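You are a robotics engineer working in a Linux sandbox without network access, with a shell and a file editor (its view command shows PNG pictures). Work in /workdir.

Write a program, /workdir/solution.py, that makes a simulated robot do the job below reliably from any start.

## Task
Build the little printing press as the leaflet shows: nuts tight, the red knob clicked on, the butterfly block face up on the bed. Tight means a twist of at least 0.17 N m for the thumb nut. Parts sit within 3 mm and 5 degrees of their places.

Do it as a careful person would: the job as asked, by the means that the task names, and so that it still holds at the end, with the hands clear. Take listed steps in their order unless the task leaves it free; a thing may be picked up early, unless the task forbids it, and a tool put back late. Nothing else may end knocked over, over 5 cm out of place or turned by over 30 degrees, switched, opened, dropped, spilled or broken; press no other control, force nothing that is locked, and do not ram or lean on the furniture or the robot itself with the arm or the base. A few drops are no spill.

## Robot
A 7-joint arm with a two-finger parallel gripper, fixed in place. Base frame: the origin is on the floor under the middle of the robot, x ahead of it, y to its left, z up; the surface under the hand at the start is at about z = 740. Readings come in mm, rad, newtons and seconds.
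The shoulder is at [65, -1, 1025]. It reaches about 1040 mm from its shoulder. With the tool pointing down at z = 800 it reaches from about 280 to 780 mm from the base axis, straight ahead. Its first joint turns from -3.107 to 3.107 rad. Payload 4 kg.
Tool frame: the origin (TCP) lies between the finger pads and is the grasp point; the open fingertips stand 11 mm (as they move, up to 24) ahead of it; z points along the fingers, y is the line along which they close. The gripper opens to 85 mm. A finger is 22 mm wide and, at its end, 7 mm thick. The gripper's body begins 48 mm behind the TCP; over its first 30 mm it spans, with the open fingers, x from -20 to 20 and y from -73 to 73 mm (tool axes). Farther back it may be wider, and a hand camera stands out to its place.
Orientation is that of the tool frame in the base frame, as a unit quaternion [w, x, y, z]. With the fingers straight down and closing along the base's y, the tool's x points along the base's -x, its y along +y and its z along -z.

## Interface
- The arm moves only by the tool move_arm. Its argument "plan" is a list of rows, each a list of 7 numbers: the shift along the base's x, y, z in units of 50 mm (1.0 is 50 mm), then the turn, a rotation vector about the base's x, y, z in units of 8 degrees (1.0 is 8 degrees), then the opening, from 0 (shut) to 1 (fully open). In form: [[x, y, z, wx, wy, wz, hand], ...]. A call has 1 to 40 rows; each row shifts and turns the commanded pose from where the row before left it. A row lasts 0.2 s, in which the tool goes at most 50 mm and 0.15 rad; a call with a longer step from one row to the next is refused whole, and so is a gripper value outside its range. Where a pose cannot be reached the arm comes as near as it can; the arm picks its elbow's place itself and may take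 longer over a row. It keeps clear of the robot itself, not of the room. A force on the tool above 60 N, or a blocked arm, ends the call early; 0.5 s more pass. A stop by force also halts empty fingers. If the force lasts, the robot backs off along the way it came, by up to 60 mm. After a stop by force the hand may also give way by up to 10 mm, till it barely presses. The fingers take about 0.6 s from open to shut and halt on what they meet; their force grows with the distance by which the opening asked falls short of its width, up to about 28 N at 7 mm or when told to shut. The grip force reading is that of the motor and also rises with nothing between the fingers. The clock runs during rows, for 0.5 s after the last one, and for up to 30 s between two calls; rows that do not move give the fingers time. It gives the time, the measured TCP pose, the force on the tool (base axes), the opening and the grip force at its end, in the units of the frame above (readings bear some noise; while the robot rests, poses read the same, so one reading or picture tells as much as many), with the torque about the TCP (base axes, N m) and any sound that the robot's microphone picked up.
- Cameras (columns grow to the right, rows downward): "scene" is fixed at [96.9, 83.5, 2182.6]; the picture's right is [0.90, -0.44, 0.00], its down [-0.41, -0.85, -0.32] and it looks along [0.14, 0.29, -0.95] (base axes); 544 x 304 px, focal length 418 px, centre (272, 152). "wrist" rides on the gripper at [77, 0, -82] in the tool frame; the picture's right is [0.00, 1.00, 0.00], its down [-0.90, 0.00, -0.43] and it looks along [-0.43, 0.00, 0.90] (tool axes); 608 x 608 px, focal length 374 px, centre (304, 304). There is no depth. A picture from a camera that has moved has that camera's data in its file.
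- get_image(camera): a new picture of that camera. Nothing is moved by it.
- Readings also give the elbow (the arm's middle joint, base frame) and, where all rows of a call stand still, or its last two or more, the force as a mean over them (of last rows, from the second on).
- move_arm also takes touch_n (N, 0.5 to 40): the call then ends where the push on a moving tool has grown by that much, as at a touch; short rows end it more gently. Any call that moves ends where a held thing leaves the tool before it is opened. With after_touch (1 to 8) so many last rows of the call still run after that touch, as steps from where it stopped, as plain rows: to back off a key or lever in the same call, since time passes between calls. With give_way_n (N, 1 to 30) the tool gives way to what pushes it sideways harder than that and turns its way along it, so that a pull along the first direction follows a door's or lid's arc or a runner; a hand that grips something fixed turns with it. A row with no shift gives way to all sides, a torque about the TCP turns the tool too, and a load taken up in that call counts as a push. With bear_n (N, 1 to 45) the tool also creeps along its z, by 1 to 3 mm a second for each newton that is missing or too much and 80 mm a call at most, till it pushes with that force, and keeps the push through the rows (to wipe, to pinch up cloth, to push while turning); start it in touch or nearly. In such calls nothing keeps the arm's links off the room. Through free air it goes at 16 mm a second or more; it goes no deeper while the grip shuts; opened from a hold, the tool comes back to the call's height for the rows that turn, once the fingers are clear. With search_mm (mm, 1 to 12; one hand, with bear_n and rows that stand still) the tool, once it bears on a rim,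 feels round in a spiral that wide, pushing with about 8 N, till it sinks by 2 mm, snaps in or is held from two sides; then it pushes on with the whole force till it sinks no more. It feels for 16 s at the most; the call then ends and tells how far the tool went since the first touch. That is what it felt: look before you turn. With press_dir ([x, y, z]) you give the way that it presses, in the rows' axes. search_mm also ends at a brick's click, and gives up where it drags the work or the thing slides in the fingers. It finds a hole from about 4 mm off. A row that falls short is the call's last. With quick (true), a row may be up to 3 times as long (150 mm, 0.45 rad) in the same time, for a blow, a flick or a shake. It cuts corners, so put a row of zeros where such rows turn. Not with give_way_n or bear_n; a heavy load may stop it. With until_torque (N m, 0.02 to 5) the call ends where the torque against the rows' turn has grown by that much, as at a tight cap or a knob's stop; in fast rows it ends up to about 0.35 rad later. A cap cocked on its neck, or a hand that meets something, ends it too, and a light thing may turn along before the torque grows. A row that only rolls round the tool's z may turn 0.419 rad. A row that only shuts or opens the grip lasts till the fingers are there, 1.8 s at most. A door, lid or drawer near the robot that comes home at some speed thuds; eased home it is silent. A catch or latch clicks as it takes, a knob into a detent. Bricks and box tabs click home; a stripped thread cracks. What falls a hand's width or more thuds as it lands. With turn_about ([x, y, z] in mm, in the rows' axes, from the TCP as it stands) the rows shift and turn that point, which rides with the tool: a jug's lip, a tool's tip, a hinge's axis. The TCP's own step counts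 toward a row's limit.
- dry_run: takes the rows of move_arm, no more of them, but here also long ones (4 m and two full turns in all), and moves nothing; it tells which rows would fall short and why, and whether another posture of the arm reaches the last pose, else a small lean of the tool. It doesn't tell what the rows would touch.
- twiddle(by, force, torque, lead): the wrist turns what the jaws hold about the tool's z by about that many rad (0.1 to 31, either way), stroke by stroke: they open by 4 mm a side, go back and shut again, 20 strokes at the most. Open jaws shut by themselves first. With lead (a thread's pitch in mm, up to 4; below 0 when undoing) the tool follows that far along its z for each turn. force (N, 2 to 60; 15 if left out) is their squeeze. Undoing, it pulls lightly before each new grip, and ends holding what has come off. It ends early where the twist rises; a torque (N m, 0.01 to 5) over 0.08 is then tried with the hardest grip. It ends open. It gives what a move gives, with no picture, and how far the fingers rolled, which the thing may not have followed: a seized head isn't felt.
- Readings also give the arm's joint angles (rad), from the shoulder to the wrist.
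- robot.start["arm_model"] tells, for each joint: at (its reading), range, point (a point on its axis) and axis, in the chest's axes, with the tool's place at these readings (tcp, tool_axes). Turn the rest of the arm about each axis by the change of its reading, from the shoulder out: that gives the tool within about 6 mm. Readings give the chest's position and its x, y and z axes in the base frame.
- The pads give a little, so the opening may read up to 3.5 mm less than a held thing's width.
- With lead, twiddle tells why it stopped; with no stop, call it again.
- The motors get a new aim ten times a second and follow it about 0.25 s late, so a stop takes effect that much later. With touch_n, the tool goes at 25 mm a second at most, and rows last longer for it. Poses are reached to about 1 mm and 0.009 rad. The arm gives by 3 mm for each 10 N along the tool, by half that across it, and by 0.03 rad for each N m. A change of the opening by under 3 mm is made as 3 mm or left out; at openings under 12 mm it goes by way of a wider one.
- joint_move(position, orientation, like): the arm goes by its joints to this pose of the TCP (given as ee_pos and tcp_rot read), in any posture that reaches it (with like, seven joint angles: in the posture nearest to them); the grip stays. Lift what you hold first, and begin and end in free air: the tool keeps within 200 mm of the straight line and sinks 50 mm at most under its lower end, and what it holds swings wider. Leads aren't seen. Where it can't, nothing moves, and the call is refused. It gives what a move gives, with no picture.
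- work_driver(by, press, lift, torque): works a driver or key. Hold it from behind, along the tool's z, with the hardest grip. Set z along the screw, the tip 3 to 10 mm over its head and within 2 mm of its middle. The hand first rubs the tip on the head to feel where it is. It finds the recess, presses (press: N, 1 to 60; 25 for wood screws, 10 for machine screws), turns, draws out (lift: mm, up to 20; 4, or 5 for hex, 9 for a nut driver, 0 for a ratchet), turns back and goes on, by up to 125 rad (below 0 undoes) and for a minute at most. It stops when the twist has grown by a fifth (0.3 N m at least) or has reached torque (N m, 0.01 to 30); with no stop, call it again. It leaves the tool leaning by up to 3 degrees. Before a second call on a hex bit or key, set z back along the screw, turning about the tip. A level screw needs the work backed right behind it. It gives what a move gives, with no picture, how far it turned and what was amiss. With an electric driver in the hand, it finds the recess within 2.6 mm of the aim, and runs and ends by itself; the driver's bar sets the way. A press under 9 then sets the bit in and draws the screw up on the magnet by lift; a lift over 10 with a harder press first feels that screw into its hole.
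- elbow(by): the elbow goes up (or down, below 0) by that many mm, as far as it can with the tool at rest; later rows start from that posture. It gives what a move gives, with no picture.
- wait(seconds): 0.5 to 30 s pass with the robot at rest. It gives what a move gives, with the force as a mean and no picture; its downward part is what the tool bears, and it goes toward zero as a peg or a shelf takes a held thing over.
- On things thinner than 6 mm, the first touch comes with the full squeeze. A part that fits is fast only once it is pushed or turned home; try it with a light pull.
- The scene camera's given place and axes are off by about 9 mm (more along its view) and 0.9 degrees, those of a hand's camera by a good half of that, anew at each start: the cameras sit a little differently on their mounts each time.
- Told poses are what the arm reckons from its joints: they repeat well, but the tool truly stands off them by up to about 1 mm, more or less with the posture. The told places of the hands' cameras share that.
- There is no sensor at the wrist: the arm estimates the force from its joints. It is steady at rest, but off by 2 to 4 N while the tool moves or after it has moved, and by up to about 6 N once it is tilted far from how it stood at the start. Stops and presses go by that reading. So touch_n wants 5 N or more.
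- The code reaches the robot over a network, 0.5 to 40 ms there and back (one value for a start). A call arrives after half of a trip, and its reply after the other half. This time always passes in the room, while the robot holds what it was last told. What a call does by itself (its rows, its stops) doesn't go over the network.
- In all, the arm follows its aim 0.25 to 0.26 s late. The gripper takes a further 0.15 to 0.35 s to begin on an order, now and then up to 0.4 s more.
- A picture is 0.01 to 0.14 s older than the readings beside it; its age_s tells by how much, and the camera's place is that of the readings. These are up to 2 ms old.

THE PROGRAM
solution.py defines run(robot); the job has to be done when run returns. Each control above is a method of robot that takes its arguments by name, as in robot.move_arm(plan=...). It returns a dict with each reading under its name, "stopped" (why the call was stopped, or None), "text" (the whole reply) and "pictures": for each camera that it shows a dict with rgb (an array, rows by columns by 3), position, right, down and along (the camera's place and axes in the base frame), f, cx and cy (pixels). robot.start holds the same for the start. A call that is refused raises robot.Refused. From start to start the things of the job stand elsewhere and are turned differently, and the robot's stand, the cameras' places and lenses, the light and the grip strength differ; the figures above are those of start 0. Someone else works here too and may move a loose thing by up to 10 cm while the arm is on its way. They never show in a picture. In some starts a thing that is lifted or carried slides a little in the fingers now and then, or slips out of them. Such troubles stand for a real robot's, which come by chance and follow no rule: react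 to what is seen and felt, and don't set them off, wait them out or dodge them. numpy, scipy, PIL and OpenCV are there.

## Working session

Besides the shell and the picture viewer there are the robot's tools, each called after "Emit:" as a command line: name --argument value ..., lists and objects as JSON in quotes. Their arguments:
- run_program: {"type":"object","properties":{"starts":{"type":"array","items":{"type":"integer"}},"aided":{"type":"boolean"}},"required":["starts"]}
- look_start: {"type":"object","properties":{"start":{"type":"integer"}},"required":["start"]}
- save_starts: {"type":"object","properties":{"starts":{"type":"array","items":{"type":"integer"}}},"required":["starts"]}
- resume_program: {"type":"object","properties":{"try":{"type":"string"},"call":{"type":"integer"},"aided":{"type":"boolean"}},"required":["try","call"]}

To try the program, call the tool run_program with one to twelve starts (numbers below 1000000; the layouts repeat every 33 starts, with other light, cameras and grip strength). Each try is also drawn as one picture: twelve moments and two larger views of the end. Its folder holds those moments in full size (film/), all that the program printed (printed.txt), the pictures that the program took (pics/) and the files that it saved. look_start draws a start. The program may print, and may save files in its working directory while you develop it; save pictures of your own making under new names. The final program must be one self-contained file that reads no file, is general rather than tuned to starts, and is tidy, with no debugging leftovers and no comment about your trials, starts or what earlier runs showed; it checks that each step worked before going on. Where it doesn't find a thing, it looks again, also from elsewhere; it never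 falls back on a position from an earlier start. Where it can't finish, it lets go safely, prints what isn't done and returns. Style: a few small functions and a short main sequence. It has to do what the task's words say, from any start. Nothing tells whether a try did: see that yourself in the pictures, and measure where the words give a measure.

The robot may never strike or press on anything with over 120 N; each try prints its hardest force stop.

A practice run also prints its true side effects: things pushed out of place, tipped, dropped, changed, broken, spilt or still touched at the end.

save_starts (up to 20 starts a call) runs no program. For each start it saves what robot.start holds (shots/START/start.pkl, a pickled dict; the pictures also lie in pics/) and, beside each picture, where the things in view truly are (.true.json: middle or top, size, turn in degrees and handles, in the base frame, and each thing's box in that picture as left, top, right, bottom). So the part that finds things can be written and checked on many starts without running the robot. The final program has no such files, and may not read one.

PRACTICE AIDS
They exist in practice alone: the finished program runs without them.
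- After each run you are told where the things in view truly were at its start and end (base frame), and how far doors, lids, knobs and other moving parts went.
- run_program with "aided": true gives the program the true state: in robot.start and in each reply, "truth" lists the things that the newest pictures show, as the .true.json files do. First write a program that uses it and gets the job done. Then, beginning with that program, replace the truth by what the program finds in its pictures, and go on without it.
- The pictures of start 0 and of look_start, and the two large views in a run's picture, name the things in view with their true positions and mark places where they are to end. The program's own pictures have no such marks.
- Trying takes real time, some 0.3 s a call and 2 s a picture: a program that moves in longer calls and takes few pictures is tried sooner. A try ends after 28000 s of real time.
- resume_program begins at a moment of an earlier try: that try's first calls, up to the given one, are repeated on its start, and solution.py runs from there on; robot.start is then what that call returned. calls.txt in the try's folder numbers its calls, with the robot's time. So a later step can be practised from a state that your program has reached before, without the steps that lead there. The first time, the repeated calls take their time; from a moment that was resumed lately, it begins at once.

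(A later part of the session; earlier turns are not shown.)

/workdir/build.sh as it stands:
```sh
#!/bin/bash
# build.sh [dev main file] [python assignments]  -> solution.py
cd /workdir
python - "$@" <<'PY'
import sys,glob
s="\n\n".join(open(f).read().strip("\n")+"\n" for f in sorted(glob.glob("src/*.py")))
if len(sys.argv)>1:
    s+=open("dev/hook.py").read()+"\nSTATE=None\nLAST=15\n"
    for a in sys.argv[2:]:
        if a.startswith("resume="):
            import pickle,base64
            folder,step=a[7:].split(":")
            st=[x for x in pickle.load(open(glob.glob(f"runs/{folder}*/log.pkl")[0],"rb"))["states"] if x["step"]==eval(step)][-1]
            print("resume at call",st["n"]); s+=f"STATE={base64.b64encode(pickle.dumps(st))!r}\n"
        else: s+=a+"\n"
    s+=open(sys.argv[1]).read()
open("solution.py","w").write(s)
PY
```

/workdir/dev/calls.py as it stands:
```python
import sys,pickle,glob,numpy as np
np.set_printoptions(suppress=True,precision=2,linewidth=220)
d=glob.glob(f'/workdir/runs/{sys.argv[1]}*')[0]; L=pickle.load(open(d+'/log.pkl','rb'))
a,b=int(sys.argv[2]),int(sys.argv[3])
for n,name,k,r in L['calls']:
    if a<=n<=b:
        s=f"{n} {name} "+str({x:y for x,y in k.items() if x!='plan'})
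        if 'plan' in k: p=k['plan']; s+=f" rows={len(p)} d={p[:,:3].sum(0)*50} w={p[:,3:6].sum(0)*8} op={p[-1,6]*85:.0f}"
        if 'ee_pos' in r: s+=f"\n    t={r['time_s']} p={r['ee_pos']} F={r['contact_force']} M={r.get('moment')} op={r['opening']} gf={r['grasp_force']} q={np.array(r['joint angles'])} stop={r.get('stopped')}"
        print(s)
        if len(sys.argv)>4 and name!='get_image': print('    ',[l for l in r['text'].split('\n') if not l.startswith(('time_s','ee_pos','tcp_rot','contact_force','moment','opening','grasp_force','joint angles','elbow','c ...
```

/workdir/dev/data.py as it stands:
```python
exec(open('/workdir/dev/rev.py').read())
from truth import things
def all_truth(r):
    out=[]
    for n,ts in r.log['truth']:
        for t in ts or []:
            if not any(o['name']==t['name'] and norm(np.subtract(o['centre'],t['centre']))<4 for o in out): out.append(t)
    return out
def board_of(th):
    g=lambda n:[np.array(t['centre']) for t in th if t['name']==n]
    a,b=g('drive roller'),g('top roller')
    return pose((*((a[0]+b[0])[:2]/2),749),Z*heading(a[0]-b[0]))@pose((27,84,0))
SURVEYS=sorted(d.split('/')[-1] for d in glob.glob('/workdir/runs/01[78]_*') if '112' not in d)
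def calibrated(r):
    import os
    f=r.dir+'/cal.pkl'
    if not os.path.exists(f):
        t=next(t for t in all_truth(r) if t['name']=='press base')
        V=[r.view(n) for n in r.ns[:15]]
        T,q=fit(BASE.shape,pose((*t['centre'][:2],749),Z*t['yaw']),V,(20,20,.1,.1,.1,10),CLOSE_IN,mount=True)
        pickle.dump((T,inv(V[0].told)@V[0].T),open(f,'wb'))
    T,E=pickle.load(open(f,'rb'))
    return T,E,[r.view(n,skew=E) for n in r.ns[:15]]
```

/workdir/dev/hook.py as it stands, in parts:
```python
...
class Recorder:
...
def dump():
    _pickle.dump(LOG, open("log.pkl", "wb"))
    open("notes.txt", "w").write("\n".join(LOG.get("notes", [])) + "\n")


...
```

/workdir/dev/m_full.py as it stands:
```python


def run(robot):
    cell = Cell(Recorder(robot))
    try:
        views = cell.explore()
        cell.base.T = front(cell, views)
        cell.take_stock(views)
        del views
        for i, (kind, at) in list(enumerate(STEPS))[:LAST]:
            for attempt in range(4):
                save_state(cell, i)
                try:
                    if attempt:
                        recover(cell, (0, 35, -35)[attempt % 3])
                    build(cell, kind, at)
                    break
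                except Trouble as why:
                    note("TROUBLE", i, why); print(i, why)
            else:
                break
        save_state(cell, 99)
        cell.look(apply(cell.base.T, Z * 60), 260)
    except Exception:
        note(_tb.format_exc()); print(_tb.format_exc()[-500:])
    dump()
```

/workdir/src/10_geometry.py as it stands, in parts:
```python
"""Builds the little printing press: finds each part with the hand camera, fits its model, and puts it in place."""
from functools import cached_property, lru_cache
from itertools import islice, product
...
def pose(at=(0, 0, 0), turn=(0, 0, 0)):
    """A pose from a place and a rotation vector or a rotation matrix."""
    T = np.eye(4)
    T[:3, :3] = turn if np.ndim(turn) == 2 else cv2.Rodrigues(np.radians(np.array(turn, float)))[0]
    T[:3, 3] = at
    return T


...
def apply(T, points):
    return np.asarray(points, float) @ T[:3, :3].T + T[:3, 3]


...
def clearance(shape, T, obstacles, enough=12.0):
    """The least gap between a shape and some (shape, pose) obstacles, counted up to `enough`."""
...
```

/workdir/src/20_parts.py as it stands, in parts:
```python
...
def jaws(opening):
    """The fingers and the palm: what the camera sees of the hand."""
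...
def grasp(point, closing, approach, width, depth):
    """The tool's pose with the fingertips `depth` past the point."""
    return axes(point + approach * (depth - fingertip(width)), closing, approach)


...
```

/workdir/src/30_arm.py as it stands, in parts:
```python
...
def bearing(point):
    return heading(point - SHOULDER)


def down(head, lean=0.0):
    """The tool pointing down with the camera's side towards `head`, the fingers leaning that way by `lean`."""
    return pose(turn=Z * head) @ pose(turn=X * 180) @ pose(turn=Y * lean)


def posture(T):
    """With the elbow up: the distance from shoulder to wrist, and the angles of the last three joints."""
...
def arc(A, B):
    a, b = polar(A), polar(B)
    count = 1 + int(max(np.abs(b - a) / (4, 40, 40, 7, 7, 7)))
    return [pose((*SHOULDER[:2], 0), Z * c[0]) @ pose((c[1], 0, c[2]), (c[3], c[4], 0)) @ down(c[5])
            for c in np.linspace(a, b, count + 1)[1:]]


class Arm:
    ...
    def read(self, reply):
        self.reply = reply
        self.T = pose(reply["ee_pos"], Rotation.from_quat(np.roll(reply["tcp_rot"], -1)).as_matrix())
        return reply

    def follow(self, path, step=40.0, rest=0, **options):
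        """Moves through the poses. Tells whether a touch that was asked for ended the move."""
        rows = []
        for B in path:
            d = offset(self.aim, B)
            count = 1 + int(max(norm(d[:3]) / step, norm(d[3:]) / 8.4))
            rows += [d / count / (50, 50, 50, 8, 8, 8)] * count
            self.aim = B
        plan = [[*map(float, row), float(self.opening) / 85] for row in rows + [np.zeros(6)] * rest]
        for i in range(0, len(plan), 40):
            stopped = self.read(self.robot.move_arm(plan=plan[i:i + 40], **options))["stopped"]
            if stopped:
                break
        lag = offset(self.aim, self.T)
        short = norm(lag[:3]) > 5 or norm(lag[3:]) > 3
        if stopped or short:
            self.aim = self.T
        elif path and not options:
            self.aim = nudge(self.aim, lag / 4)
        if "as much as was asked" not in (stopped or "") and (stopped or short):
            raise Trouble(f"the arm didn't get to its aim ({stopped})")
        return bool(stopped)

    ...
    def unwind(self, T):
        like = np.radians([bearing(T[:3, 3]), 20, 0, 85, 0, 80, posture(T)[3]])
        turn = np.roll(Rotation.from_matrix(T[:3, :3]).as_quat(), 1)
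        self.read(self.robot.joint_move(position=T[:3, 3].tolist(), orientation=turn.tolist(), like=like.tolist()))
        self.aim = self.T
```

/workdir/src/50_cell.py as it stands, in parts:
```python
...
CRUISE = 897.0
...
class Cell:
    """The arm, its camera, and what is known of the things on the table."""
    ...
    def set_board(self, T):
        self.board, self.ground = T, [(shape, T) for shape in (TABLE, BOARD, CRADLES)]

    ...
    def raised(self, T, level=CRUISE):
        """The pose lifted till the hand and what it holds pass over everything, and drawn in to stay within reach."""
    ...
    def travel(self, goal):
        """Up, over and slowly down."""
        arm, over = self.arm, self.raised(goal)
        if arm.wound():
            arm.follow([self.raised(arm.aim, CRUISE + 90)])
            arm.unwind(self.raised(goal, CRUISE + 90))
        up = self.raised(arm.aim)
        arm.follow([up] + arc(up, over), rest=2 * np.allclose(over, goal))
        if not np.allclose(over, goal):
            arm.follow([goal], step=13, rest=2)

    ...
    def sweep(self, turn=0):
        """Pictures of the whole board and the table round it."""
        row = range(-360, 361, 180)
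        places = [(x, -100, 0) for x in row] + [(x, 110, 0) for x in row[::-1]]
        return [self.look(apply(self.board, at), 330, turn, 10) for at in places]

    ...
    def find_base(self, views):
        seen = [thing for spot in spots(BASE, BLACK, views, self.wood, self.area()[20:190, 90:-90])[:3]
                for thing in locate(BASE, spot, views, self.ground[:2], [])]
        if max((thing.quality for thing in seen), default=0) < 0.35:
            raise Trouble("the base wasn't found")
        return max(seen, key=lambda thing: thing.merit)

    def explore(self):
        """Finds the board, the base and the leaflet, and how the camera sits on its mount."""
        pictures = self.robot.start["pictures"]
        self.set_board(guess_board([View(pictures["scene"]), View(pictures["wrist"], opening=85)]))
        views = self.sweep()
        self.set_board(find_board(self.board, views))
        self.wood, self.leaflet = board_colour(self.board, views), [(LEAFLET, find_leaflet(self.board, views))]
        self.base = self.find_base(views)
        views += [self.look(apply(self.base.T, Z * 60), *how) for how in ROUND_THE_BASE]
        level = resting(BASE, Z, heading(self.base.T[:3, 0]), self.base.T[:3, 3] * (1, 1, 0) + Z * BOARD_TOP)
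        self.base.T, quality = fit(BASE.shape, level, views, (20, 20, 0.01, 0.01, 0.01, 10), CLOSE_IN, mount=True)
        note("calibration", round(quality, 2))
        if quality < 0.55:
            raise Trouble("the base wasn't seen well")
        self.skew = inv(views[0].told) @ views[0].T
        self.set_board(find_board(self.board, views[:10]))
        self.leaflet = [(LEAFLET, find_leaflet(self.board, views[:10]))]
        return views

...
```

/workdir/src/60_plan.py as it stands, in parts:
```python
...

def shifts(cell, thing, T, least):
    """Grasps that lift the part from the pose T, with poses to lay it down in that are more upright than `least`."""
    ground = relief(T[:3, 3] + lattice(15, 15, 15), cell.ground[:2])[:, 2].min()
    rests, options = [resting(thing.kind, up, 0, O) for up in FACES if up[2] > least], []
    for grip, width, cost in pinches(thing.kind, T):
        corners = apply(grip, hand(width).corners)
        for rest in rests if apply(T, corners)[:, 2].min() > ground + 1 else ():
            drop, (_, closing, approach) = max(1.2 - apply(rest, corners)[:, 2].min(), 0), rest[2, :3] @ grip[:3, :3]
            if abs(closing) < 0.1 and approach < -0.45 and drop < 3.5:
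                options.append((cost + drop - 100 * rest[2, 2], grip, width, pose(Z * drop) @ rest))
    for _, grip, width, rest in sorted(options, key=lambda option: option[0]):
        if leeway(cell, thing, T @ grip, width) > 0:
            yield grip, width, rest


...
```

```bash
cd /workdir && cat > dev/m.py <<'E'

def run(robot):
    cell = Cell(Recorder(robot)); arm = cell.arm
    def q(tag): print(tag, arm.reply["time_s"], np.round(arm.reply["joint angles"], 2), np.round(arm.reply["ee_pos"]))
    q("start")
    at = arm.T[:3, 3]
    T = pose(at) @ down(bearing(at))
    try:
        arm.unwind(T); q("A")
    except robot.Refused as e:
        print("A", e)
        arm.follow(arc(arm.aim, T)); q("rolled")
        try:
            arm.unwind(T); q("B")
        except robot.Refused as e:
            print("B", e)
            arm.read(robot.elbow(by=300)); q("C")
    T = pose((100, 450, 1000)) @ down(90)
    arm.follow(arc(arm.aim, T)); q("left")
    T = pose((500, -100, 1000)) @ down(0)
    arm.follow(arc(arm.aim, T)); q("right")
    arm.read(robot.elbow(by=300)); q("elbow")
    print([l for l in arm.reply["text"].split("\n")][-3:])
    arm.unwind(T); q("again")
    dump()
E
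./build.sh dev/m.py
```

```text
(no output)
```

Emit:
run_program --starts '[112,31,24,27]' --aided true

```text
start 112: the program ran to its end; ended at 19 s after 5 calls; force stops 0; side effects: none; picture: runs/020_start112/film.png
truly, at the start (base frame, mm): press base middle [380.0, 375.0, 813.0], turned -45.0 degrees; side frame middle [274.0, 587.0, 795.0], turned 37.0 degrees; bearing block middle [162.0, 510.0, 760.0], turned -100.0 degrees; bridge bar middle [200.0, 761.0, 747.0], turned 167.0 degrees; side frame middle [594.0, 267.0, 795.0], turned 75.0 degrees; bearing block middle [674.0, 156.0, 760.0], turned 55.0 degrees; bridge bar middle [697.0, 222.0, 754.0], turned -171.0 degrees; drive roller middle [444.0, 148.0, 774.0], turned -136.0 degrees; top roller middle [115.0, 479.0, 774.0], turned -136.0 degrees; press bed middle [221.0, 407.0, 753.0], turned -43.0 degrees; butterfly printing block middle [516.0, 202.0, 754.0], turned 54.0 degrees; thumb nut middle [68.0, 605.0, 755.0], turned -170.0 degrees; thumb nut middle [66.0, 404.0, 752.0], turned 73.0 degrees; thumb nut middle [343.0, 147.0, 755.0], turned 127.0 degrees; thumb nut middle [488.0, 22.0, 755.0], turned 99.0 degrees; drive knob middle [541.0, 52.0, 781.0], turned -135.0 degrees
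truly, at the end (base frame, mm): press base middle [380.0, 375.0, 813.0], turned -45.0 degrees; side frame middle [274.0, 587.0, 795.0], turned 37.0 degrees; bearing block middle [162.0, 510.0, 760.0], turned -100.0 degrees; bridge bar middle [200.0, 761.0, 747.0], turned 167.0 degrees; side frame middle [594.0, 267.0, 795.0], turned 75.0 degrees; bearing block middle [674.0, 156.0, 760.0], turned 55.0 degrees; bridge bar middle [697.0, 222.0, 754.0], turned -171.0 degrees; drive roller middle [444.0, 148.0, 774.0], turned -136.0 degrees; top roller middle [115.0, 479.0, 774.0], turned -136.0 degrees; press bed middle [221.0, 407.0, 753.0], turned -43.0 degrees; butterfly printing block middle [516.0, 202.0, 754.0], turned 54.0 degrees; thumb nut middle [68.0, 605.0, 755.0], turned -170.0 degrees; thumb nut middle [66.0, 404.0, 752.0], turned 73.0 degrees; thumb nut middle [343.0, 147.0, 755.0], turned 127.0 degrees; thumb nut middle [488.0, 22.0, 755.0], turned 99.0 degrees; drive knob middle [541.0, 52.0, 781.0], turned -135.0 degrees
start 0.0 [ 2.18 -0.58  1.39  1.48  0.58  1.75  2.43] [ 428.   27. 1130.]
A 7.8 [-0.06  0.14 -0.15  1.44  0.02  1.56 -0.02] [ 428.   27. 1130.]
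left 12.5 [ 1.03  0.47 -0.69  1.52  0.3   1.26 -0.19] [100. 449. 999.]
right 18.0 [-0.31  0.39 -0.12  1.53  0.04  1.23  0.19] [ 500. -100. 1000.]
elbow 18.8 [-0.31  0.39 -0.12  1.53  0.04  1.23  0.19] [ 500. -100. 1000.]
['out of reach, approached as far as the arm can: row 1', 'chest position: [-0.1, 0.1, 1024.9]', 'chest axes: [[1.0, 0.0, 0.0], [0.0, 1.0, 0.0], [0.0, 0.0, 1.0]]']
again 19.5 [-0.31  0.39 -0.12  1.53  0.04  1.23  0.19] [ 500. -100. 1000.]

start 31: the program ran to its end; ended at 20 s after 5 calls; force stops 0; side effects: none; picture: runs/020_start31/film.png
truly, at the start (base frame, mm): press base middle [496.0, 411.0, 813.0], turned -45.0 degrees; side frame middle [415.0, 655.0, 795.0], turned 37.0 degrees; bearing block middle [337.0, 728.0, 760.0], turned -179.0 degrees; bridge bar middle [284.0, 661.0, 754.0], turned 21.0 degrees; side frame middle [731.0, 305.0, 795.0], turned -142.0 degrees; bearing block middle [482.0, 175.0, 760.0], turned -78.0 degrees; bridge bar middle [620.0, 337.0, 754.0], turned 164.0 degrees; drive roller middle [561.0, 184.0, 774.0], turned -135.0 degrees; top roller middle [231.0, 514.0, 774.0], turned -135.0 degrees; press bed middle [337.0, 443.0, 753.0], turned -43.0 degrees; butterfly printing block middle [576.0, 62.0, 754.0], turned 67.0 degrees; thumb nut middle [213.0, 690.0, 752.0], turned -79.0 degrees; thumb nut middle [209.0, 474.0, 755.0], turned 109.0 degrees; thumb nut middle [675.0, 161.0, 755.0], turned -50.0 degrees; thumb nut middle [709.0, 248.0, 755.0], turned -1.0 degrees; drive knob middle [658.0, 88.0, 781.0], turned -135.0 degrees
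truly, at the end (base frame, mm): press base middle [496.0, 411.0, 813.0], turned -45.0 degrees; side frame middle [415.0, 655.0, 795.0], turned 37.0 degrees; bearing block middle [337.0, 728.0, 760.0], turned -179.0 degrees; bridge bar middle [284.0, 661.0, 754.0], turned 21.0 degrees; side frame middle [731.0, 305.0, 795.0], turned -142.0 degrees; bearing block middle [482.0, 175.0, 760.0], turned -78.0 degrees; bridge bar middle [620.0, 337.0, 754.0], turned 164.0 degrees; drive roller middle [561.0, 184.0, 774.0], turned -135.0 degrees; top roller middle [231.0, 514.0, 774.0], turned -135.0 degrees; press bed middle [337.0, 443.0, 753.0], turned -43.0 degrees; butterfly printing block middle [576.0, 62.0, 754.0], turned 67.0 degrees; thumb nut middle [213.0, 690.0, 752.0], turned -79.0 degrees; thumb nut middle [209.0, 474.0, 755.0], turned 109.0 degrees; thumb nut middle [675.0, 161.0, 755.0], turned -50.0 degrees; thumb nut middle [709.0, 248.0, 755.0], turned -1.0 degrees; drive knob middle [658.0, 88.0, 781.0], turned -135.0 degrees
start 0.0 [ 2.13 -0.51  1.42  1.51  0.51  1.7   2.48] [ 417.   33. 1128.]
A 7.9 [ 0.04  0.11 -0.06  1.48  0.01  1.55 -0.  ] [ 417.   33. 1128.]
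left 12.5 [ 1.04  0.46 -0.66  1.53  0.29  1.25 -0.17] [  99.  450. 1000.]
right 18.1 [-0.29  0.38 -0.08  1.54  0.03  1.22  0.2 ] [ 500. -100. 1001.]
elbow 18.9 [-0.29  0.38 -0.08  1.54  0.03  1.23  0.2 ] [ 501. -100. 1000.]
['out of reach, approached as far as the arm can: row 1', 'chest position: [0.2, 0.0, 1024.6]', 'chest axes: [[1.0, 0.0, 0.0], [0.0, 1.0, 0.0], [0.0, 0.0, 1.0]]']
again 19.7 [-0.32  0.38 -0.14  1.53  0.05  1.23  0.18] [ 501. -100. 1001.]

start 24: the program ran to its end; ended at 20 s after 5 calls; force stops 0; side effects: none; picture: runs/020_start24/film.png
truly, at the start (base frame, mm): press base middle [480.0, 459.0, 813.0], turned -41.0 degrees; side frame middle [437.0, 624.0, 795.0], turned 119.0 degrees; bearing block middle [86.0, 531.0, 751.0], turned -151.0 degrees; bridge bar middle [242.0, 735.0, 754.0], turned 86.0 degrees; side frame middle [651.0, 418.0, 795.0], turned -91.0 degrees; bearing block middle [735.0, 177.0, 760.0], turned -65.0 degrees; bridge bar middle [573.0, 303.0, 754.0], turned 90.0 degrees; drive roller middle [525.0, 220.0, 774.0], turned -136.0 degrees; top roller middle [196.0, 549.0, 774.0], turned -136.0 degrees; press bed middle [349.0, 363.0, 753.0], turned 56.0 degrees; butterfly printing block middle [519.0, 117.0, 754.0], turned 123.0 degrees; thumb nut middle [170.0, 675.0, 755.0], turned 68.0 degrees; thumb nut middle [186.0, 477.0, 755.0], turned 104.0 degrees; thumb nut middle [653.0, 273.0, 755.0], turned 66.0 degrees; thumb nut middle [608.0, 199.0, 755.0], turned 78.0 degrees; drive knob middle [622.0, 123.0, 781.0], turned -135.0 degrees
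truly, at the end (base frame, mm): press base middle [480.0, 459.0, 813.0], turned -41.0 degrees; side frame middle [437.0, 624.0, 795.0], turned 119.0 degrees; bearing block middle [86.0, 531.0, 751.0], turned -151.0 degrees; bridge bar middle [242.0, 735.0, 754.0], turned 86.0 degrees; side frame middle [651.0, 418.0, 795.0], turned -91.0 degrees; bearing block middle [735.0, 177.0, 760.0], turned -65.0 degrees; bridge bar middle [573.0, 303.0, 754.0], turned 90.0 degrees; drive roller middle [525.0, 220.0, 774.0], turned -136.0 degrees; top roller middle [196.0, 549.0, 774.0], turned -136.0 degrees; press bed middle [349.0, 363.0, 753.0], turned 56.0 degrees; butterfly printing block middle [519.0, 117.0, 754.0], turned 123.0 degrees; thumb nut middle [170.0, 675.0, 755.0], turned 68.0 degrees; thumb nut middle [186.0, 477.0, 755.0], turned 104.0 degrees; thumb nut middle [653.0, 273.0, 755.0], turned 66.0 degrees; thumb nut middle [608.0, 199.0, 755.0], turned 78.0 degrees; drive knob middle [622.0, 123.0, 781.0], turned -135.0 degrees
start 0.0 [-0.83  0.54 -1.52  1.42  0.55  1.67  2.52] [ 445.   22. 1114.]
A 8.0 [-0.06  0.18 -0.14  1.44  0.03  1.52 -0.02] [ 445.   22. 1114.]
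left 12.7 [ 1.05  0.46 -0.64  1.52  0.28  1.26 -0.17] [ 100.  450. 1001.]
right 18.3 [-0.26  0.38 -0.04  1.53  0.    1.23  0.22] [ 500. -101. 1001.]
elbow 19.1 [-0.26  0.38 -0.04  1.53  0.01  1.23  0.22] [ 501. -100. 1001.]
['out of reach, approached as far as the arm can: row 1', 'chest position: [-0.1, -0.0, 1024.8]', 'chest axes: [[1.0, 0.0, 0.0], [0.0, 1.0, 0.0], [0.0, 0.0, 1.0]]']
again 20.0 [-0.32  0.39 -0.14  1.53  0.06  1.23  0.17] [ 500. -100. 1000.]

start 27: the program ran to its end; ended at 20 s after 5 calls; force stops 0; side effects: none; picture: runs/020_start27/film.png
truly, at the start (base frame, mm): press base middle [542.0, 239.0, 813.0], turned -46.0 degrees; side frame middle [474.0, 393.0, 795.0], turned -6.0 degrees; bearing block middle [345.0, 430.0, 760.0], turned -102.0 degrees; bridge bar middle [335.0, 611.0, 747.0], turned 143.0 degrees; side frame middle [849.0, 48.0, 795.0], turned -71.0 degrees; bearing block middle [692.0, 145.0, 760.0], turned 113.0 degrees; bridge bar middle [628.0, -138.0, 752.0], turned -117.0 degrees; drive roller middle [604.0, 11.0, 774.0], turned -136.0 degrees; top roller middle [279.0, 345.0, 774.0], turned -136.0 degrees; press bed middle [383.0, 273.0, 753.0], turned -44.0 degrees; butterfly printing block middle [778.0, -53.0, 754.0], turned -32.0 degrees; thumb nut middle [215.0, 435.0, 755.0], turned -149.0 degrees; thumb nut middle [441.0, 504.0, 755.0], turned -90.0 degrees; thumb nut middle [628.0, 143.0, 755.0], turned -97.0 degrees; thumb nut middle [671.0, 42.0, 755.0], turned 73.0 degrees; drive knob middle [700.0, -86.0, 781.0], turned -136.0 degrees
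truly, at the end (base frame, mm): press base middle [542.0, 239.0, 813.0], turned -46.0 degrees; side frame middle [474.0, 393.0, 795.0], turned -6.0 degrees; bearing block middle [345.0, 430.0, 760.0], turned -102.0 degrees; bridge bar middle [335.0, 611.0, 747.0], turned 143.0 degrees; side frame middle [849.0, 48.0, 795.0], turned -71.0 degrees; bearing block middle [692.0, 145.0, 760.0], turned 113.0 degrees; bridge bar middle [628.0, -138.0, 752.0], turned -117.0 degrees; drive roller middle [604.0, 11.0, 774.0], turned -136.0 degrees; top roller middle [279.0, 345.0, 774.0], turned -136.0 degrees; press bed middle [383.0, 273.0, 753.0], turned -44.0 degrees; butterfly printing block middle [778.0, -53.0, 754.0], turned -32.0 degrees; thumb nut middle [215.0, 435.0, 755.0], turned -149.0 degrees; thumb nut middle [441.0, 504.0, 755.0], turned -90.0 degrees; thumb nut middle [628.0, 143.0, 755.0], turned -97.0 degrees; thumb nut middle [671.0, 42.0, 755.0], turned 73.0 degrees; drive knob middle [700.0, -86.0, 781.0], turned -136.0 degrees
start 0.0 [ 0.79  0.57  1.63  1.52 -0.57  1.65 -2.35] [ 455.  -63. 1087.]
A 7.4 [-0.22  0.22 -0.07  1.48  0.01  1.44 -0.01] [ 455.  -64. 1086.]
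left 12.7 [ 1.03  0.48 -0.71  1.51  0.33  1.28 -0.21] [ 100.  451. 1000.]
right 18.3 [-0.35  0.39 -0.18  1.53  0.06  1.23  0.17] [ 500. -100. 1000.]
elbow 19.1 [-0.34  0.39 -0.17  1.53  0.07  1.23  0.16] [ 500. -100. 1000.]
['out of reach, approached as far as the arm can: row 1', 'chest position: [0.1, 0.2, 1024.5]', 'chest axes: [[1.0, 0.0, 0.0], [0.0, 1.0, 0.0], [0.0, 0.0, 1.0]]']
again 19.8 [-0.34  0.39 -0.17  1.53  0.07  1.23  0.16] [ 500. -100. 1000.]
```

```bash
cd /workdir && python - <<'E'
import re
def sub(f,a,b):
    s=open(f).read(); assert s.count(a)==1,(f,a,s.count(a)); open(f,'w').write(s.replace(a,b))
sub('src/30_arm.py','''        short = norm(lag[:3]) > 5 or norm(lag[3:]) > 3
''','''        short = bool(path) and (norm(lag[:3]) > 5 or norm(lag[3:]) > 3)
''')
sub('src/30_arm.py','''        like = np.radians([bearing(T[:3, 3]), 20, 0, 85, 0, 80, posture(T)[3]])
        turn = np.roll(Rotation.from_matrix(T[:3, :3]).as_quat(), 1)
        self.read(self.robot.joint_move(position=T[:3, 3].tolist(), orientation=turn.tolist(), like=like.tolist()))
        self.aim = self.T
''','''        """Goes to a pose close by with the elbow up, where the arm finds a way to."""
        like = np.radians([bearing(T[:3, 3]), 20, 0, 85, 0, 80, posture(T)[3]])
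        turn = np.roll(Rotation.from_matrix(T[:3, :3]).as_quat(), 1)
        with suppress(self.robot.Refused):
            self.read(self.robot.joint_move(position=T[:3, 3].tolist(), orientation=turn.tolist(), like=like.tolist()))
        self.aim = self.T
''')
sub('src/10_geometry.py','from functools','from contextlib import suppress\nfrom functools')
sub('src/50_cell.py','''            arm.unwind(self.raised(goal, CRUISE + 90))
''','''            arm.unwind(arm.aim)
''')
sub('src/50_cell.py','''        if max((thing.quality for thing in seen), default=0) < 0.35:
''','''        if not seen:
''')
sub('src/50_cell.py','''        views = self.sweep()
        self.set_board(find''','''        self.arm.unwind(pose(self.arm.T[:3, 3]) @ down(bearing(self.arm.T[:3, 3])))
        views = self.sweep()
        self.set_board(find''')
sub('src/60_plan.py','''        for rest in rests if apply(T, corners)[:, 2].min() > ground + 1 else ():''','''        for rest in rests if apply(T, corners)[:, 2].min() > ground + 1 and fits(thing.kind, grip, width) else ():''')
sub('src/60_plan.py','''def shifts(cell''','''def fits(kind, grip, width):
    """Whether only the pads touch the part in this grasp."""
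    return clearance(jaws(width + 5), grip, [(kind.shape, np.eye(4))], 2) > 1.5


def shifts(cell''')
E
cat dev/t_plan.py
```

```text
exec(open('/workdir/dev/data.py').read())
import time
def note(*a): pass
def fake(r):
    T,E,V=calibrated(r); B,L,F=pickle.load(open(r.dir+'/found.pkl','rb'))
    cell=Cell.__new__(Cell); cell.base=Thing(BASE,T); cell.set_board(B); cell.leaflet=[(LEAFLET,L)]; cell.held=None; cell.V=V
    cell.things=[Thing(_ALL[n],U) for n,U in F]
    for t in cell.things:
        k,U=t.kind,t.T; up=max(k.rests[:4],key=lambda u:U[2,:3]@u)
        if abs(up).max()>.99 and angle(U[:3,:3]@up,Z)<7:
            U=nudge(U,np.r_[O,swing(U[:3,:3]@up,Z)]); rise=np.array([740,749])-apply(U,k.shape.corners)[:,2].min()
            if k is KNOB: U[2,3]=781
            elif abs(rise).min()<3.5: U=pose(Z*min(rise,key=abs))@U
            if k is NUT and up[2]>0: U=U@pose(turn=Z*heading((inv(U)@B)[:3,0]))
        t.T=U
    return cell
if __name__=='__main__':
  for name in SURVEYS[int(sys.argv[1])::2]:
    cell=fake(Run(name)); out=[]; t0=time.time()
    cell.wood=board_colour(cell.board,cell.V[:8]); b0=cell.base.T; cell.base.T=front(cell,cell.V); out.append('flip' if b0[:3,0]@cell.base.T[:3,0]<0 else '')
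    for kind,at in STEPS:
        goal=cell.base.T@pose(at)
        th=min((t for t in cell.loose() if t.kind is kind),key=lambda t:norm(t.T[:3,3]-goal[:3,3]))
        for i in range(4):
            p=plan_build(cell,th,th.T,goal)
            if p: break
            t1=time.time(); q=plan_shift(cell,th,th.T,goal)
            out.append(f"{kind.name[:7]} tilt{angle(th.T[:3,2],Z):.0f} r{norm((th.T[:3,3]-SHOULDER)[:2]):.0f} ")
            if not q: out[-1]+=f'NONE {apply(inv(cell.board),th.T[:3,3]).round()}'; break
            g=q[0]; out[-1]+=f"w{q[1]} lean{angle((th.T@g)[:3,2],-Z):.0f}/{angle((q[2]@g)[:3,2],-Z):.0f} ->{angle(q[2][:3,2],Z):.0f} d{fingertip(q[1])-inv(g)[2,3]:.0f} a{inv(g)[0,3]:.0f} ({time.time()-t1:.0f}s)"
            th.T=upright(kind,q[2]); th.T[2,3]+=749-apply(th.T,kind.shape.corners)[:,2].min()
            if kind is NUT and th.T[2,2]>.9: th.T=pose(th.T[:3,3])
        th.place=pose(at); th.T=goal
    print(name,round(time.time()-t0),' | '.join(out),flush=True)
```

```bash
cd /workdir && (OMP_NUM_THREADS=1 python dev/t_plan.py 0 > /tmp/p0 2>&1 & OMP_NUM_THREADS=1 python dev/t_plan.py 1 > /tmp/p1 2>&1; wait; cat /tmp/p0 /tmp/p1) && ./build.sh dev/m_full.py
```

```text
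017_start100 11  | side fr tilt0 r776 w72 lean20/20 ->0 d8 a0 (3s) | side fr tilt0 r781 w14 lean10/10 ->0 d8 a22 (1s) | bridge  tilt0 r624 w72 lean0/0 ->0 d3 a0 (1s) | thumb n tilt0 r741 w23 lean5/5 ->0 d3 a-0 (2s) | butterf tilt0 r633 w46 lean0/0 ->0 d3 a0 (0s)
017_start105 10  | side fr tilt0 r743 w72 lean10/10 ->0 d5 a0 (2s) | bridge  tilt0 r798 w72 lean20/20 ->0 d1 a3 (0s) | thumb n tilt90 r731 w23 lean5/5 ->90 d8 a0 (2s) | thumb n tilt90 r520 w23 lean30/60 ->0 d1 a-6 (2s)
017_start107 4  | bridge  tilt90 r648 w10 lean0/0 ->90 d3 a-0 (1s) | bridge  tilt90 r520 w72 lean55/35 ->0 d-1 a-3 (0s)
018_start109 6  | thumb n tilt0 r739 w23 lean5/5 ->0 d3 a0 (1s) | thumb n tilt80 r746 w23 lean10/0 ->90 d8 a0 (2s) | thumb n tilt90 r520 w23 lean30/60 ->0 d1 a-6 (1s)
018_start116 5  | side fr tilt0 r738 w14 lean5/5 ->0 d10 a22 (0s) | thumb n tilt30 r511 w23 lean30/0 ->0 d5 a0 (2s)
018_start119 5  | bearing tilt90 r285 w22 lean5/5 ->90 d8 a4 (1s) | bearing tilt90 r521 w22 lean30/60 ->0 d1 a-3 (0s) | bridge  tilt0 r734 w14 lean5/5 ->0 d3 a-0 (0s) | thumb n tilt0 r739 w23 lean5/5 ->0 d3 a-0 (1s)
018_start128 5 flip | bearing tilt90 r678 w22 lean15/15 ->90 d6 a-4 (0s) | bearing tilt90 r521 w22 lean30/60 ->0 d1 a-3 (0s) | bridge  tilt22 r757 w14 lean32/31 ->0 d1 a6 (0s) | thumb n tilt90 r499 w23 lean30/60 ->0 d1 a-6 (1s)
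018_start130 5  | side fr tilt0 r745 w72 lean10/10 ->0 d5 a0 (1s) | side fr tilt0 r737 w72 lean5/5 ->0 d5 a0 (1s) | bearing tilt0 r779 w21 lean15/15 ->0 d4 a-1 (0s) | thumb n tilt35 r706 w23 lean2/35 ->0 d3 a6 (1s)
017_start104 6  | bearing tilt90 r768 w21 lean15/15 ->90 d6 a-4 (1s) | bearing tilt90 r522 w21 lean30/60 ->0 d3 a-3 (0s) | bridge  tilt0 r768 w14 lean15/15 ->0 d1 a0 (0s)
017_start106 4  | bearing tilt0 r765 w21 lean10/10 ->0 d1 a-1 (0s) | thumb n tilt36 r726 w23 lean5/41 ->0 d5 a6 (1s)
017_start111 4  | bearing tilt71 r703 w21 lean1/19 ->90 d4 a-4 (0s) | bearing tilt90 r520 w21 lean30/60 ->0 d3 a-3 (0s)
018_start110 8  | side fr tilt0 r728 w72 lean20/20 ->0 d8 a0 (2s) | bridge  tilt89 r818 w72 lean55/34 ->0 d-1 a-3 (0s) | bridge  tilt0 r528 w72 lean0/0 ->0 d3 a-0 (1s) | thumb n tilt0 r723 w23 lean5/5 ->0 d3 a-0 (1s) | butterf tilt0 r741 w46 lean5/5 ->0 d3 a0 (0s)
018_start117 5  | side fr tilt81 r732 w72 lean10/1 ->90 d8 a-0 (1s) | side fr tilt90 r578 w72 lean30/60 ->0 d5 a-0 (1s) | bridge  tilt11 r768 w14 lean12/18 ->0 d3 a-6 (0s) | thumb n tilt0 r794 w23 lean15/15 ->0 d3 a3 (1s) | butterf tilt0 r489 w46 lean0/0 ->0 d3 a0 (0s)
018_start126 8  | side fr tilt0 r791 w14 lean10/10 ->0 d8 a22 (1s) | top rol tilt0 r409 w30 lean0/0 ->0 d3 a-0 (1s) | bridge  tilt74 r671 w72 lean3/16 ->90 d1 a-0 (2s) | bridge  tilt90 r520 w72 lean55/35 ->0 d-1 a-3 (0s) | bridge  tilt24 r586 w14 lean23/7 ->0 d3 a0 (0s) | knob tilt0 r648 w44 lean0/0 ->0 d12 a-0 (1s)
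018_start129 8  | thumb n tilt90 r357 w13 lean0/0 ->90 d8 a-3 (3s) | thumb n tilt90 r520 w23 lean30/60 ->0 d1 a-6 (1s) | thumb n tilt36 r675 w23 lean2/36 ->0 d3 a6 (1s)
```

Emit:
run_program --starts '[101,118,103,112,105,119]'

```text
start 101: the program ran to its end; ended at 370 s after 165 calls; force stops 0; side effects: none; picture: runs/021_start101/film.png
truly, at the start (base frame, mm): press base middle [487.0, 430.0, 813.0], turned 137.0 degrees; side frame middle [553.0, 531.0, 795.0], turned 43.0 degrees; bearing block middle [282.0, 669.0, 760.0], turned 72.0 degrees; bridge bar middle [256.0, 728.0, 754.0], turned 133.0 degrees; side frame middle [576.0, 289.0, 795.0], turned 40.0 degrees; bearing block middle [562.0, 115.0, 760.0], turned -158.0 degrees; bridge bar middle [712.0, 351.0, 754.0], turned -129.0 degrees; drive roller middle [529.0, 222.0, 774.0], turned -134.0 degrees; top roller middle [187.0, 539.0, 774.0], turned -134.0 degrees; press bed middle [295.0, 472.0, 753.0], turned -41.0 degrees; butterfly printing block middle [606.0, 51.0, 754.0], turned -162.0 degrees; thumb nut middle [102.0, 557.0, 755.0], turned 143.0 degrees; thumb nut middle [363.0, 295.0, 755.0], turned 130.0 degrees; thumb nut middle [428.0, 231.0, 755.0], turned 29.0 degrees; thumb nut middle [453.0, 189.0, 755.0], turned -147.0 degrees; drive knob middle [630.0, 130.0, 781.0], turned -133.0 degrees
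truly, at the end (base frame, mm): press base middle [487.0, 430.0, 813.0], turned 137.0 degrees; side frame middle [554.0, 529.0, 795.0], turned 42.0 degrees; bearing block middle [282.0, 669.0, 760.0], turned 72.0 degrees; bridge bar middle [256.0, 728.0, 754.0], turned 133.0 degrees; side frame middle [519.0, 400.0, 811.0], turned -43.0 degrees; bearing block middle [562.0, 115.0, 760.0], turned -158.0 degrees; bridge bar middle [712.0, 351.0, 754.0], turned -129.0 degrees; drive roller middle [529.0, 222.0, 774.0], turned -133.0 degrees; top roller middle [187.0, 539.0, 774.0], turned -132.0 degrees; press bed middle [295.0, 472.0, 753.0], turned -41.0 degrees; butterfly printing block middle [606.0, 51.0, 754.0], turned -162.0 degrees; thumb nut middle [102.0, 557.0, 755.0], turned 143.0 degrees; thumb nut middle [363.0, 295.0, 755.0], turned 130.0 degrees; thumb nut middle [428.0, 231.0, 755.0], turned 29.0 degrees; thumb nut middle [453.0, 189.0, 755.0], turned -147.0 degrees; drive knob middle [630.0, 130.0, 781.0], turned -133.0 degrees
1 the fingers missed the side frame
1 the fingers missed the side frame
1 the fingers missed the side frame
1 the fingers missed the side frame

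start 118: the program ran to its end; ended at 880 s after 416 calls; force stops 0; side effects: none; picture: runs/021_start118/film.png
truly, at the start (base frame, mm): press base middle [496.0, 411.0, 813.0], turned -45.0 degrees; side frame middle [477.0, 560.0, 795.0], turned -28.0 degrees; bearing block middle [272.0, 758.0, 751.0], turned 18.0 degrees; bridge bar middle [165.0, 471.0, 754.0], turned 42.0 degrees; side frame middle [655.0, 383.0, 795.0], turned -70.0 degrees; bearing block middle [677.0, 321.0, 760.0], turned -85.0 degrees; bridge bar middle [785.0, 259.0, 754.0], turned 131.0 degrees; drive roller middle [561.0, 184.0, 774.0], turned -135.0 degrees; top roller middle [231.0, 514.0, 774.0], turned -136.0 degrees; press bed middle [337.0, 443.0, 753.0], turned -43.0 degrees; butterfly printing block middle [731.0, 274.0, 754.0], turned -41.0 degrees; thumb nut middle [160.0, 585.0, 755.0], turned 41.0 degrees; thumb nut middle [361.0, 310.0, 755.0], turned 98.0 degrees; thumb nut middle [635.0, 281.0, 755.0], turned -66.0 degrees; thumb nut middle [692.0, 63.0, 755.0], turned 157.0 degrees; drive knob middle [658.0, 88.0, 781.0], turned -135.0 degrees
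truly, at the end (base frame, mm): press base middle [496.0, 411.0, 813.0], turned -45.0 degrees; side frame middle [465.0, 443.0, 811.0], turned 135.0 degrees; bearing block middle [528.0, 379.0, 846.0], turned 135.0 degrees; bridge bar middle [465.0, 443.0, 863.0], turned -45.0 degrees; side frame middle [528.0, 380.0, 811.0], turned -45.0 degrees; bearing block middle [466.0, 442.0, 846.0], turned -45.0 degrees; bridge bar middle [528.0, 380.0, 863.0], turned -45.0 degrees; drive roller middle [502.0, 406.0, 790.0], turned -135.0 degrees; top roller middle [496.0, 411.0, 828.0], turned 45.0 degrees; press bed middle [497.0, 412.0, 809.0], turned -45.0 degrees; thumb nut middle [160.0, 586.0, 755.0], turned 41.0 degrees; thumb nut middle [447.0, 425.0, 877.0], turned -88.0 degrees; thumb nut middle [635.0, 282.0, 755.0], turned -66.0 degrees; drive knob middle [658.0, 88.0, 781.0], turned -135.0 degrees; press board middle [475.0, 390.0, 753.0], turned -45.0 degrees; press leaflet middle [746.0, 568.0, 873.0], turned -55.0 degrees
1 the fingers missed the side frame
7 the bridge bar doesn't go into its place
10 the arm didn't get to its aim (None)
10 the arm didn't get to its aim (None)
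10 the arm didn't get to its aim (None)
10 the arm didn't get to its aim (None)

start 103: the program ran to its end; ended at 743 s after 328 calls; force stops 0; side effects: none; picture: runs/021_start103/film.png
truly, at the start (base frame, mm): press base middle [390.0, 375.0, 813.0], turned -45.0 degrees; side frame middle [248.0, 569.0, 795.0], turned -129.0 degrees; bearing block middle [267.0, 630.0, 760.0], turned -150.0 degrees; bridge bar middle [234.0, 694.0, 754.0], turned -15.0 degrees; side frame middle [580.0, 247.0, 795.0], turned 77.0 degrees; bearing block middle [485.0, 57.0, 760.0], turned 51.0 degrees; bridge bar middle [507.0, 179.0, 754.0], turned -128.0 degrees; drive roller middle [454.0, 149.0, 774.0], turned -135.0 degrees; top roller middle [125.0, 478.0, 774.0], turned -135.0 degrees; press bed middle [231.0, 407.0, 753.0], turned -43.0 degrees; butterfly printing block middle [443.0, 247.0, 754.0], turned -51.0 degrees; thumb nut middle [29.0, 617.0, 746.0], turned -3.0 degrees; thumb nut middle [361.0, 614.0, 746.0], turned -128.0 degrees; thumb nut middle [621.0, 88.0, 755.0], turned 105.0 degrees; thumb nut middle [401.0, 117.0, 755.0], turned -175.0 degrees; drive knob middle [552.0, 53.0, 781.0], turned -135.0 degrees
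truly, at the end (base frame, mm): press base middle [390.0, 376.0, 813.0], turned -45.0 degrees; side frame middle [359.0, 408.0, 811.0], turned -44.0 degrees; bearing block middle [359.0, 408.0, 846.0], turned 136.0 degrees; bridge bar middle [422.0, 345.0, 863.0], turned -45.0 degrees; side frame middle [422.0, 345.0, 811.0], turned -46.0 degrees; bearing block middle [422.0, 345.0, 846.0], turned 134.0 degrees; bridge bar middle [359.0, 407.0, 863.0], turned -45.0 degrees; drive roller middle [395.0, 372.0, 790.0], turned -135.0 degrees; top roller middle [391.0, 376.0, 828.0], turned -135.0 degrees; press bed middle [389.0, 375.0, 809.0], turned -45.0 degrees; butterfly printing block middle [443.0, 248.0, 754.0], turned -51.0 degrees; thumb nut middle [29.0, 617.0, 746.0], turned -3.0 degrees; thumb nut middle [341.0, 390.0, 877.0], turned 41.0 degrees; thumb nut middle [621.0, 88.0, 755.0], turned 105.0 degrees; thumb nut middle [439.0, 362.0, 877.0], turned 11.0 degrees; drive knob middle [552.0, 53.0, 781.0], turned -135.0 degrees
11 the arm didn't get to its aim (None)
11 the arm didn't get to its aim (None)
11 the arm didn't get to its aim (None)
11 the arm didn't get to its aim (None)

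start 112: the program ran to its end; ended at 1113 s after 583 calls; force stops 0; side effects: none; picture: runs/021_start112/film.png
truly, at the start (base frame, mm): press base middle [380.0, 375.0, 813.0], turned -45.0 degrees; side frame middle [274.0, 587.0, 795.0], turned 37.0 degrees; bearing block middle [162.0, 510.0, 760.0], turned -100.0 degrees; bridge bar middle [200.0, 761.0, 747.0], turned 167.0 degrees; side frame middle [594.0, 267.0, 795.0], turned 75.0 degrees; bearing block middle [674.0, 156.0, 760.0], turned 55.0 degrees; bridge bar middle [697.0, 222.0, 754.0], turned -171.0 degrees; drive roller middle [444.0, 148.0, 774.0], turned -136.0 degrees; top roller middle [115.0, 479.0, 774.0], turned -136.0 degrees; press bed middle [221.0, 407.0, 753.0], turned -43.0 degrees; butterfly printing block middle [516.0, 202.0, 754.0], turned 54.0 degrees; thumb nut middle [68.0, 605.0, 755.0], turned -170.0 degrees; thumb nut middle [66.0, 404.0, 752.0], turned 73.0 degrees; thumb nut middle [343.0, 147.0, 755.0], turned 127.0 degrees; thumb nut middle [488.0, 22.0, 755.0], turned 99.0 degrees; drive knob middle [541.0, 52.0, 781.0], turned -135.0 degrees
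truly, at the end (base frame, mm): press base middle [380.0, 375.0, 813.0], turned -45.0 degrees; side frame middle [349.0, 407.0, 811.0], turned 136.0 degrees; bearing block middle [349.0, 407.0, 846.0], turned 136.0 degrees; bridge bar middle [248.0, 485.0, 756.0], turned -137.0 degrees; side frame middle [411.0, 344.0, 811.0], turned -46.0 degrees; bearing block middle [412.0, 344.0, 846.0], turned 134.0 degrees; bridge bar middle [697.0, 222.0, 754.0], turned -171.0 degrees; drive roller middle [385.0, 370.0, 790.0], turned -135.0 degrees; top roller middle [381.0, 375.0, 828.0], turned -135.0 degrees; press bed middle [379.0, 374.0, 809.0], turned -45.0 degrees; butterfly printing block middle [516.0, 202.0, 754.0], turned 54.0 degrees; thumb nut middle [68.0, 605.0, 755.0], turned -170.0 degrees; thumb nut middle [66.0, 404.0, 752.0], turned 72.0 degrees; thumb nut middle [343.0, 147.0, 755.0], turned 127.0 degrees; thumb nut middle [488.0, 22.0, 755.0], turned 99.0 degrees; drive knob middle [541.0, 52.0, 781.0], turned -135.0 degrees
7 the bridge bar can't be brought to hand
7 the bridge bar can't be brought to hand
7 the bridge bar is no longer where it was
7 the bridge bar can't be brought to hand

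start 105: the program ran to its end; ended at 342 s after 145 calls; force stops 0; side effects: none; picture: runs/021_start105/film.png
truly, at the start (base frame, mm): press base middle [291.0, 429.0, 813.0], turned -38.0 degrees; side frame middle [305.0, 701.0, 795.0], turned -74.0 degrees; bearing block middle [211.0, 690.0, 760.0], turned -138.0 degrees; bridge bar middle [221.0, 780.0, 754.0], turned -75.0 degrees; side frame middle [528.0, 455.0, 795.0], turned -170.0 degrees; bearing block middle [494.0, 267.0, 760.0], turned 107.0 degrees; bridge bar middle [612.0, 297.0, 754.0], turned -7.0 degrees; drive roller middle [419.0, 255.0, 774.0], turned -136.0 degrees; top roller middle [90.0, 584.0, 774.0], turned -136.0 degrees; press bed middle [154.0, 494.0, 753.0], turned 130.0 degrees; butterfly printing block middle [477.0, 393.0, 754.0], turned 42.0 degrees; thumb nut middle [28.0, 729.0, 751.0], turned -136.0 degrees; thumb nut middle [139.0, 631.0, 755.0], turned -112.0 degrees; thumb nut middle [480.0, 90.0, 755.0], turned 6.0 degrees; thumb nut middle [332.0, 277.0, 755.0], turned -31.0 degrees; drive knob middle [516.0, 159.0, 781.0], turned -135.0 degrees
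truly, at the end (base frame, mm): press base middle [291.0, 429.0, 813.0], turned -38.0 degrees; side frame middle [303.0, 702.0, 795.0], turned -74.0 degrees; bridge bar middle [221.0, 780.0, 754.0], turned -75.0 degrees; side frame middle [528.0, 455.0, 795.0], turned -170.0 degrees; bearing block middle [494.0, 267.0, 760.0], turned 107.0 degrees; bridge bar middle [612.0, 297.0, 754.0], turned -7.0 degrees; drive roller middle [419.0, 255.0, 774.0], turned -134.0 degrees; top roller middle [90.0, 584.0, 774.0], turned -134.0 degrees; press bed middle [154.0, 494.0, 753.0], turned 130.0 degrees; butterfly printing block middle [477.0, 393.0, 754.0], turned 42.0 degrees; thumb nut middle [28.0, 729.0, 751.0], turned -136.0 degrees; thumb nut middle [480.0, 90.0, 755.0], turned 6.0 degrees; thumb nut middle [332.0, 277.0, 755.0], turned -31.0 degrees; drive knob middle [516.0, 159.0, 781.0], turned -135.0 degrees; press board middle [333.0, 460.0, 753.0], turned -45.0 degrees; press leaflet middle [583.0, 685.0, 873.0], turned -48.0 degrees
0 the fingers missed the side frame
0 the fingers missed the side frame
0 the fingers missed the side frame
0 the fingers missed the side frame

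start 119: the program ran to its end; ended at 855 s after 446 calls; force stops 0; side effects: none; picture: runs/021_start119/film.png
truly, at the start (base frame, mm): press base middle [314.0, 461.0, 813.0], turned -44.0 degrees; side frame middle [245.0, 598.0, 795.0], turned -13.0 degrees; bearing block middle [0.0, 533.0, 760.0], turned 139.0 degrees; bridge bar middle [224.0, 715.0, 754.0], turned -154.0 degrees; side frame middle [468.0, 410.0, 795.0], turned -16.0 degrees; bearing block middle [276.0, 187.0, 750.0], turned -122.0 degrees; bridge bar middle [360.0, 169.0, 754.0], turned 0.0 degrees; drive roller middle [381.0, 235.0, 774.0], turned -135.0 degrees; top roller middle [48.0, 561.0, 774.0], turned -135.0 degrees; press bed middle [154.0, 491.0, 753.0], turned -42.0 degrees; butterfly printing block middle [446.0, 280.0, 754.0], turned 18.0 degrees; thumb nut middle [-16.0, 617.0, 755.0], turned -17.0 degrees; thumb nut middle [80.0, 738.0, 755.0], turned 5.0 degrees; thumb nut middle [506.0, 330.0, 755.0], turned 110.0 degrees; thumb nut middle [501.0, 244.0, 755.0], turned 70.0 degrees; drive knob middle [479.0, 140.0, 781.0], turned -135.0 degrees
truly, at the end (base frame, mm): press base middle [315.0, 462.0, 813.0], turned -44.0 degrees; side frame middle [283.0, 494.0, 811.0], turned 137.0 degrees; bearing block middle [283.0, 494.0, 846.0], turned 137.0 degrees; bridge bar middle [283.0, 494.0, 863.0], turned 135.0 degrees; side frame middle [347.0, 431.0, 811.0], turned 135.0 degrees; bearing block middle [347.0, 431.0, 846.0], turned 135.0 degrees; bridge bar middle [347.0, 431.0, 863.0], turned -45.0 degrees; drive roller middle [321.0, 457.0, 790.0], turned -134.0 degrees; top roller middle [316.0, 462.0, 828.0], turned -134.0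 degrees; press bed middle [313.0, 461.0, 809.0], turned -44.0 degrees; butterfly printing block middle [447.0, 281.0, 754.0], turned 18.0 degrees; thumb nut middle [-15.0, 618.0, 755.0], turned -17.0 degrees; thumb nut middle [80.0, 739.0, 755.0], turned 5.0 degrees; thumb nut middle [265.0, 475.0, 877.0], turned -53.0 degrees; thumb nut middle [502.0, 244.0, 755.0], turned 70.0 degrees; drive knob middle [480.0, 140.0, 781.0], turned -135.0 degrees
8 the bridge bar doesn't go into its place
10 the arm didn't get to its aim (None)
10 the arm didn't get to its aim (None)
10 the arm didn't get to its aim (None)
10 the arm didn't get to its aim (None)
```

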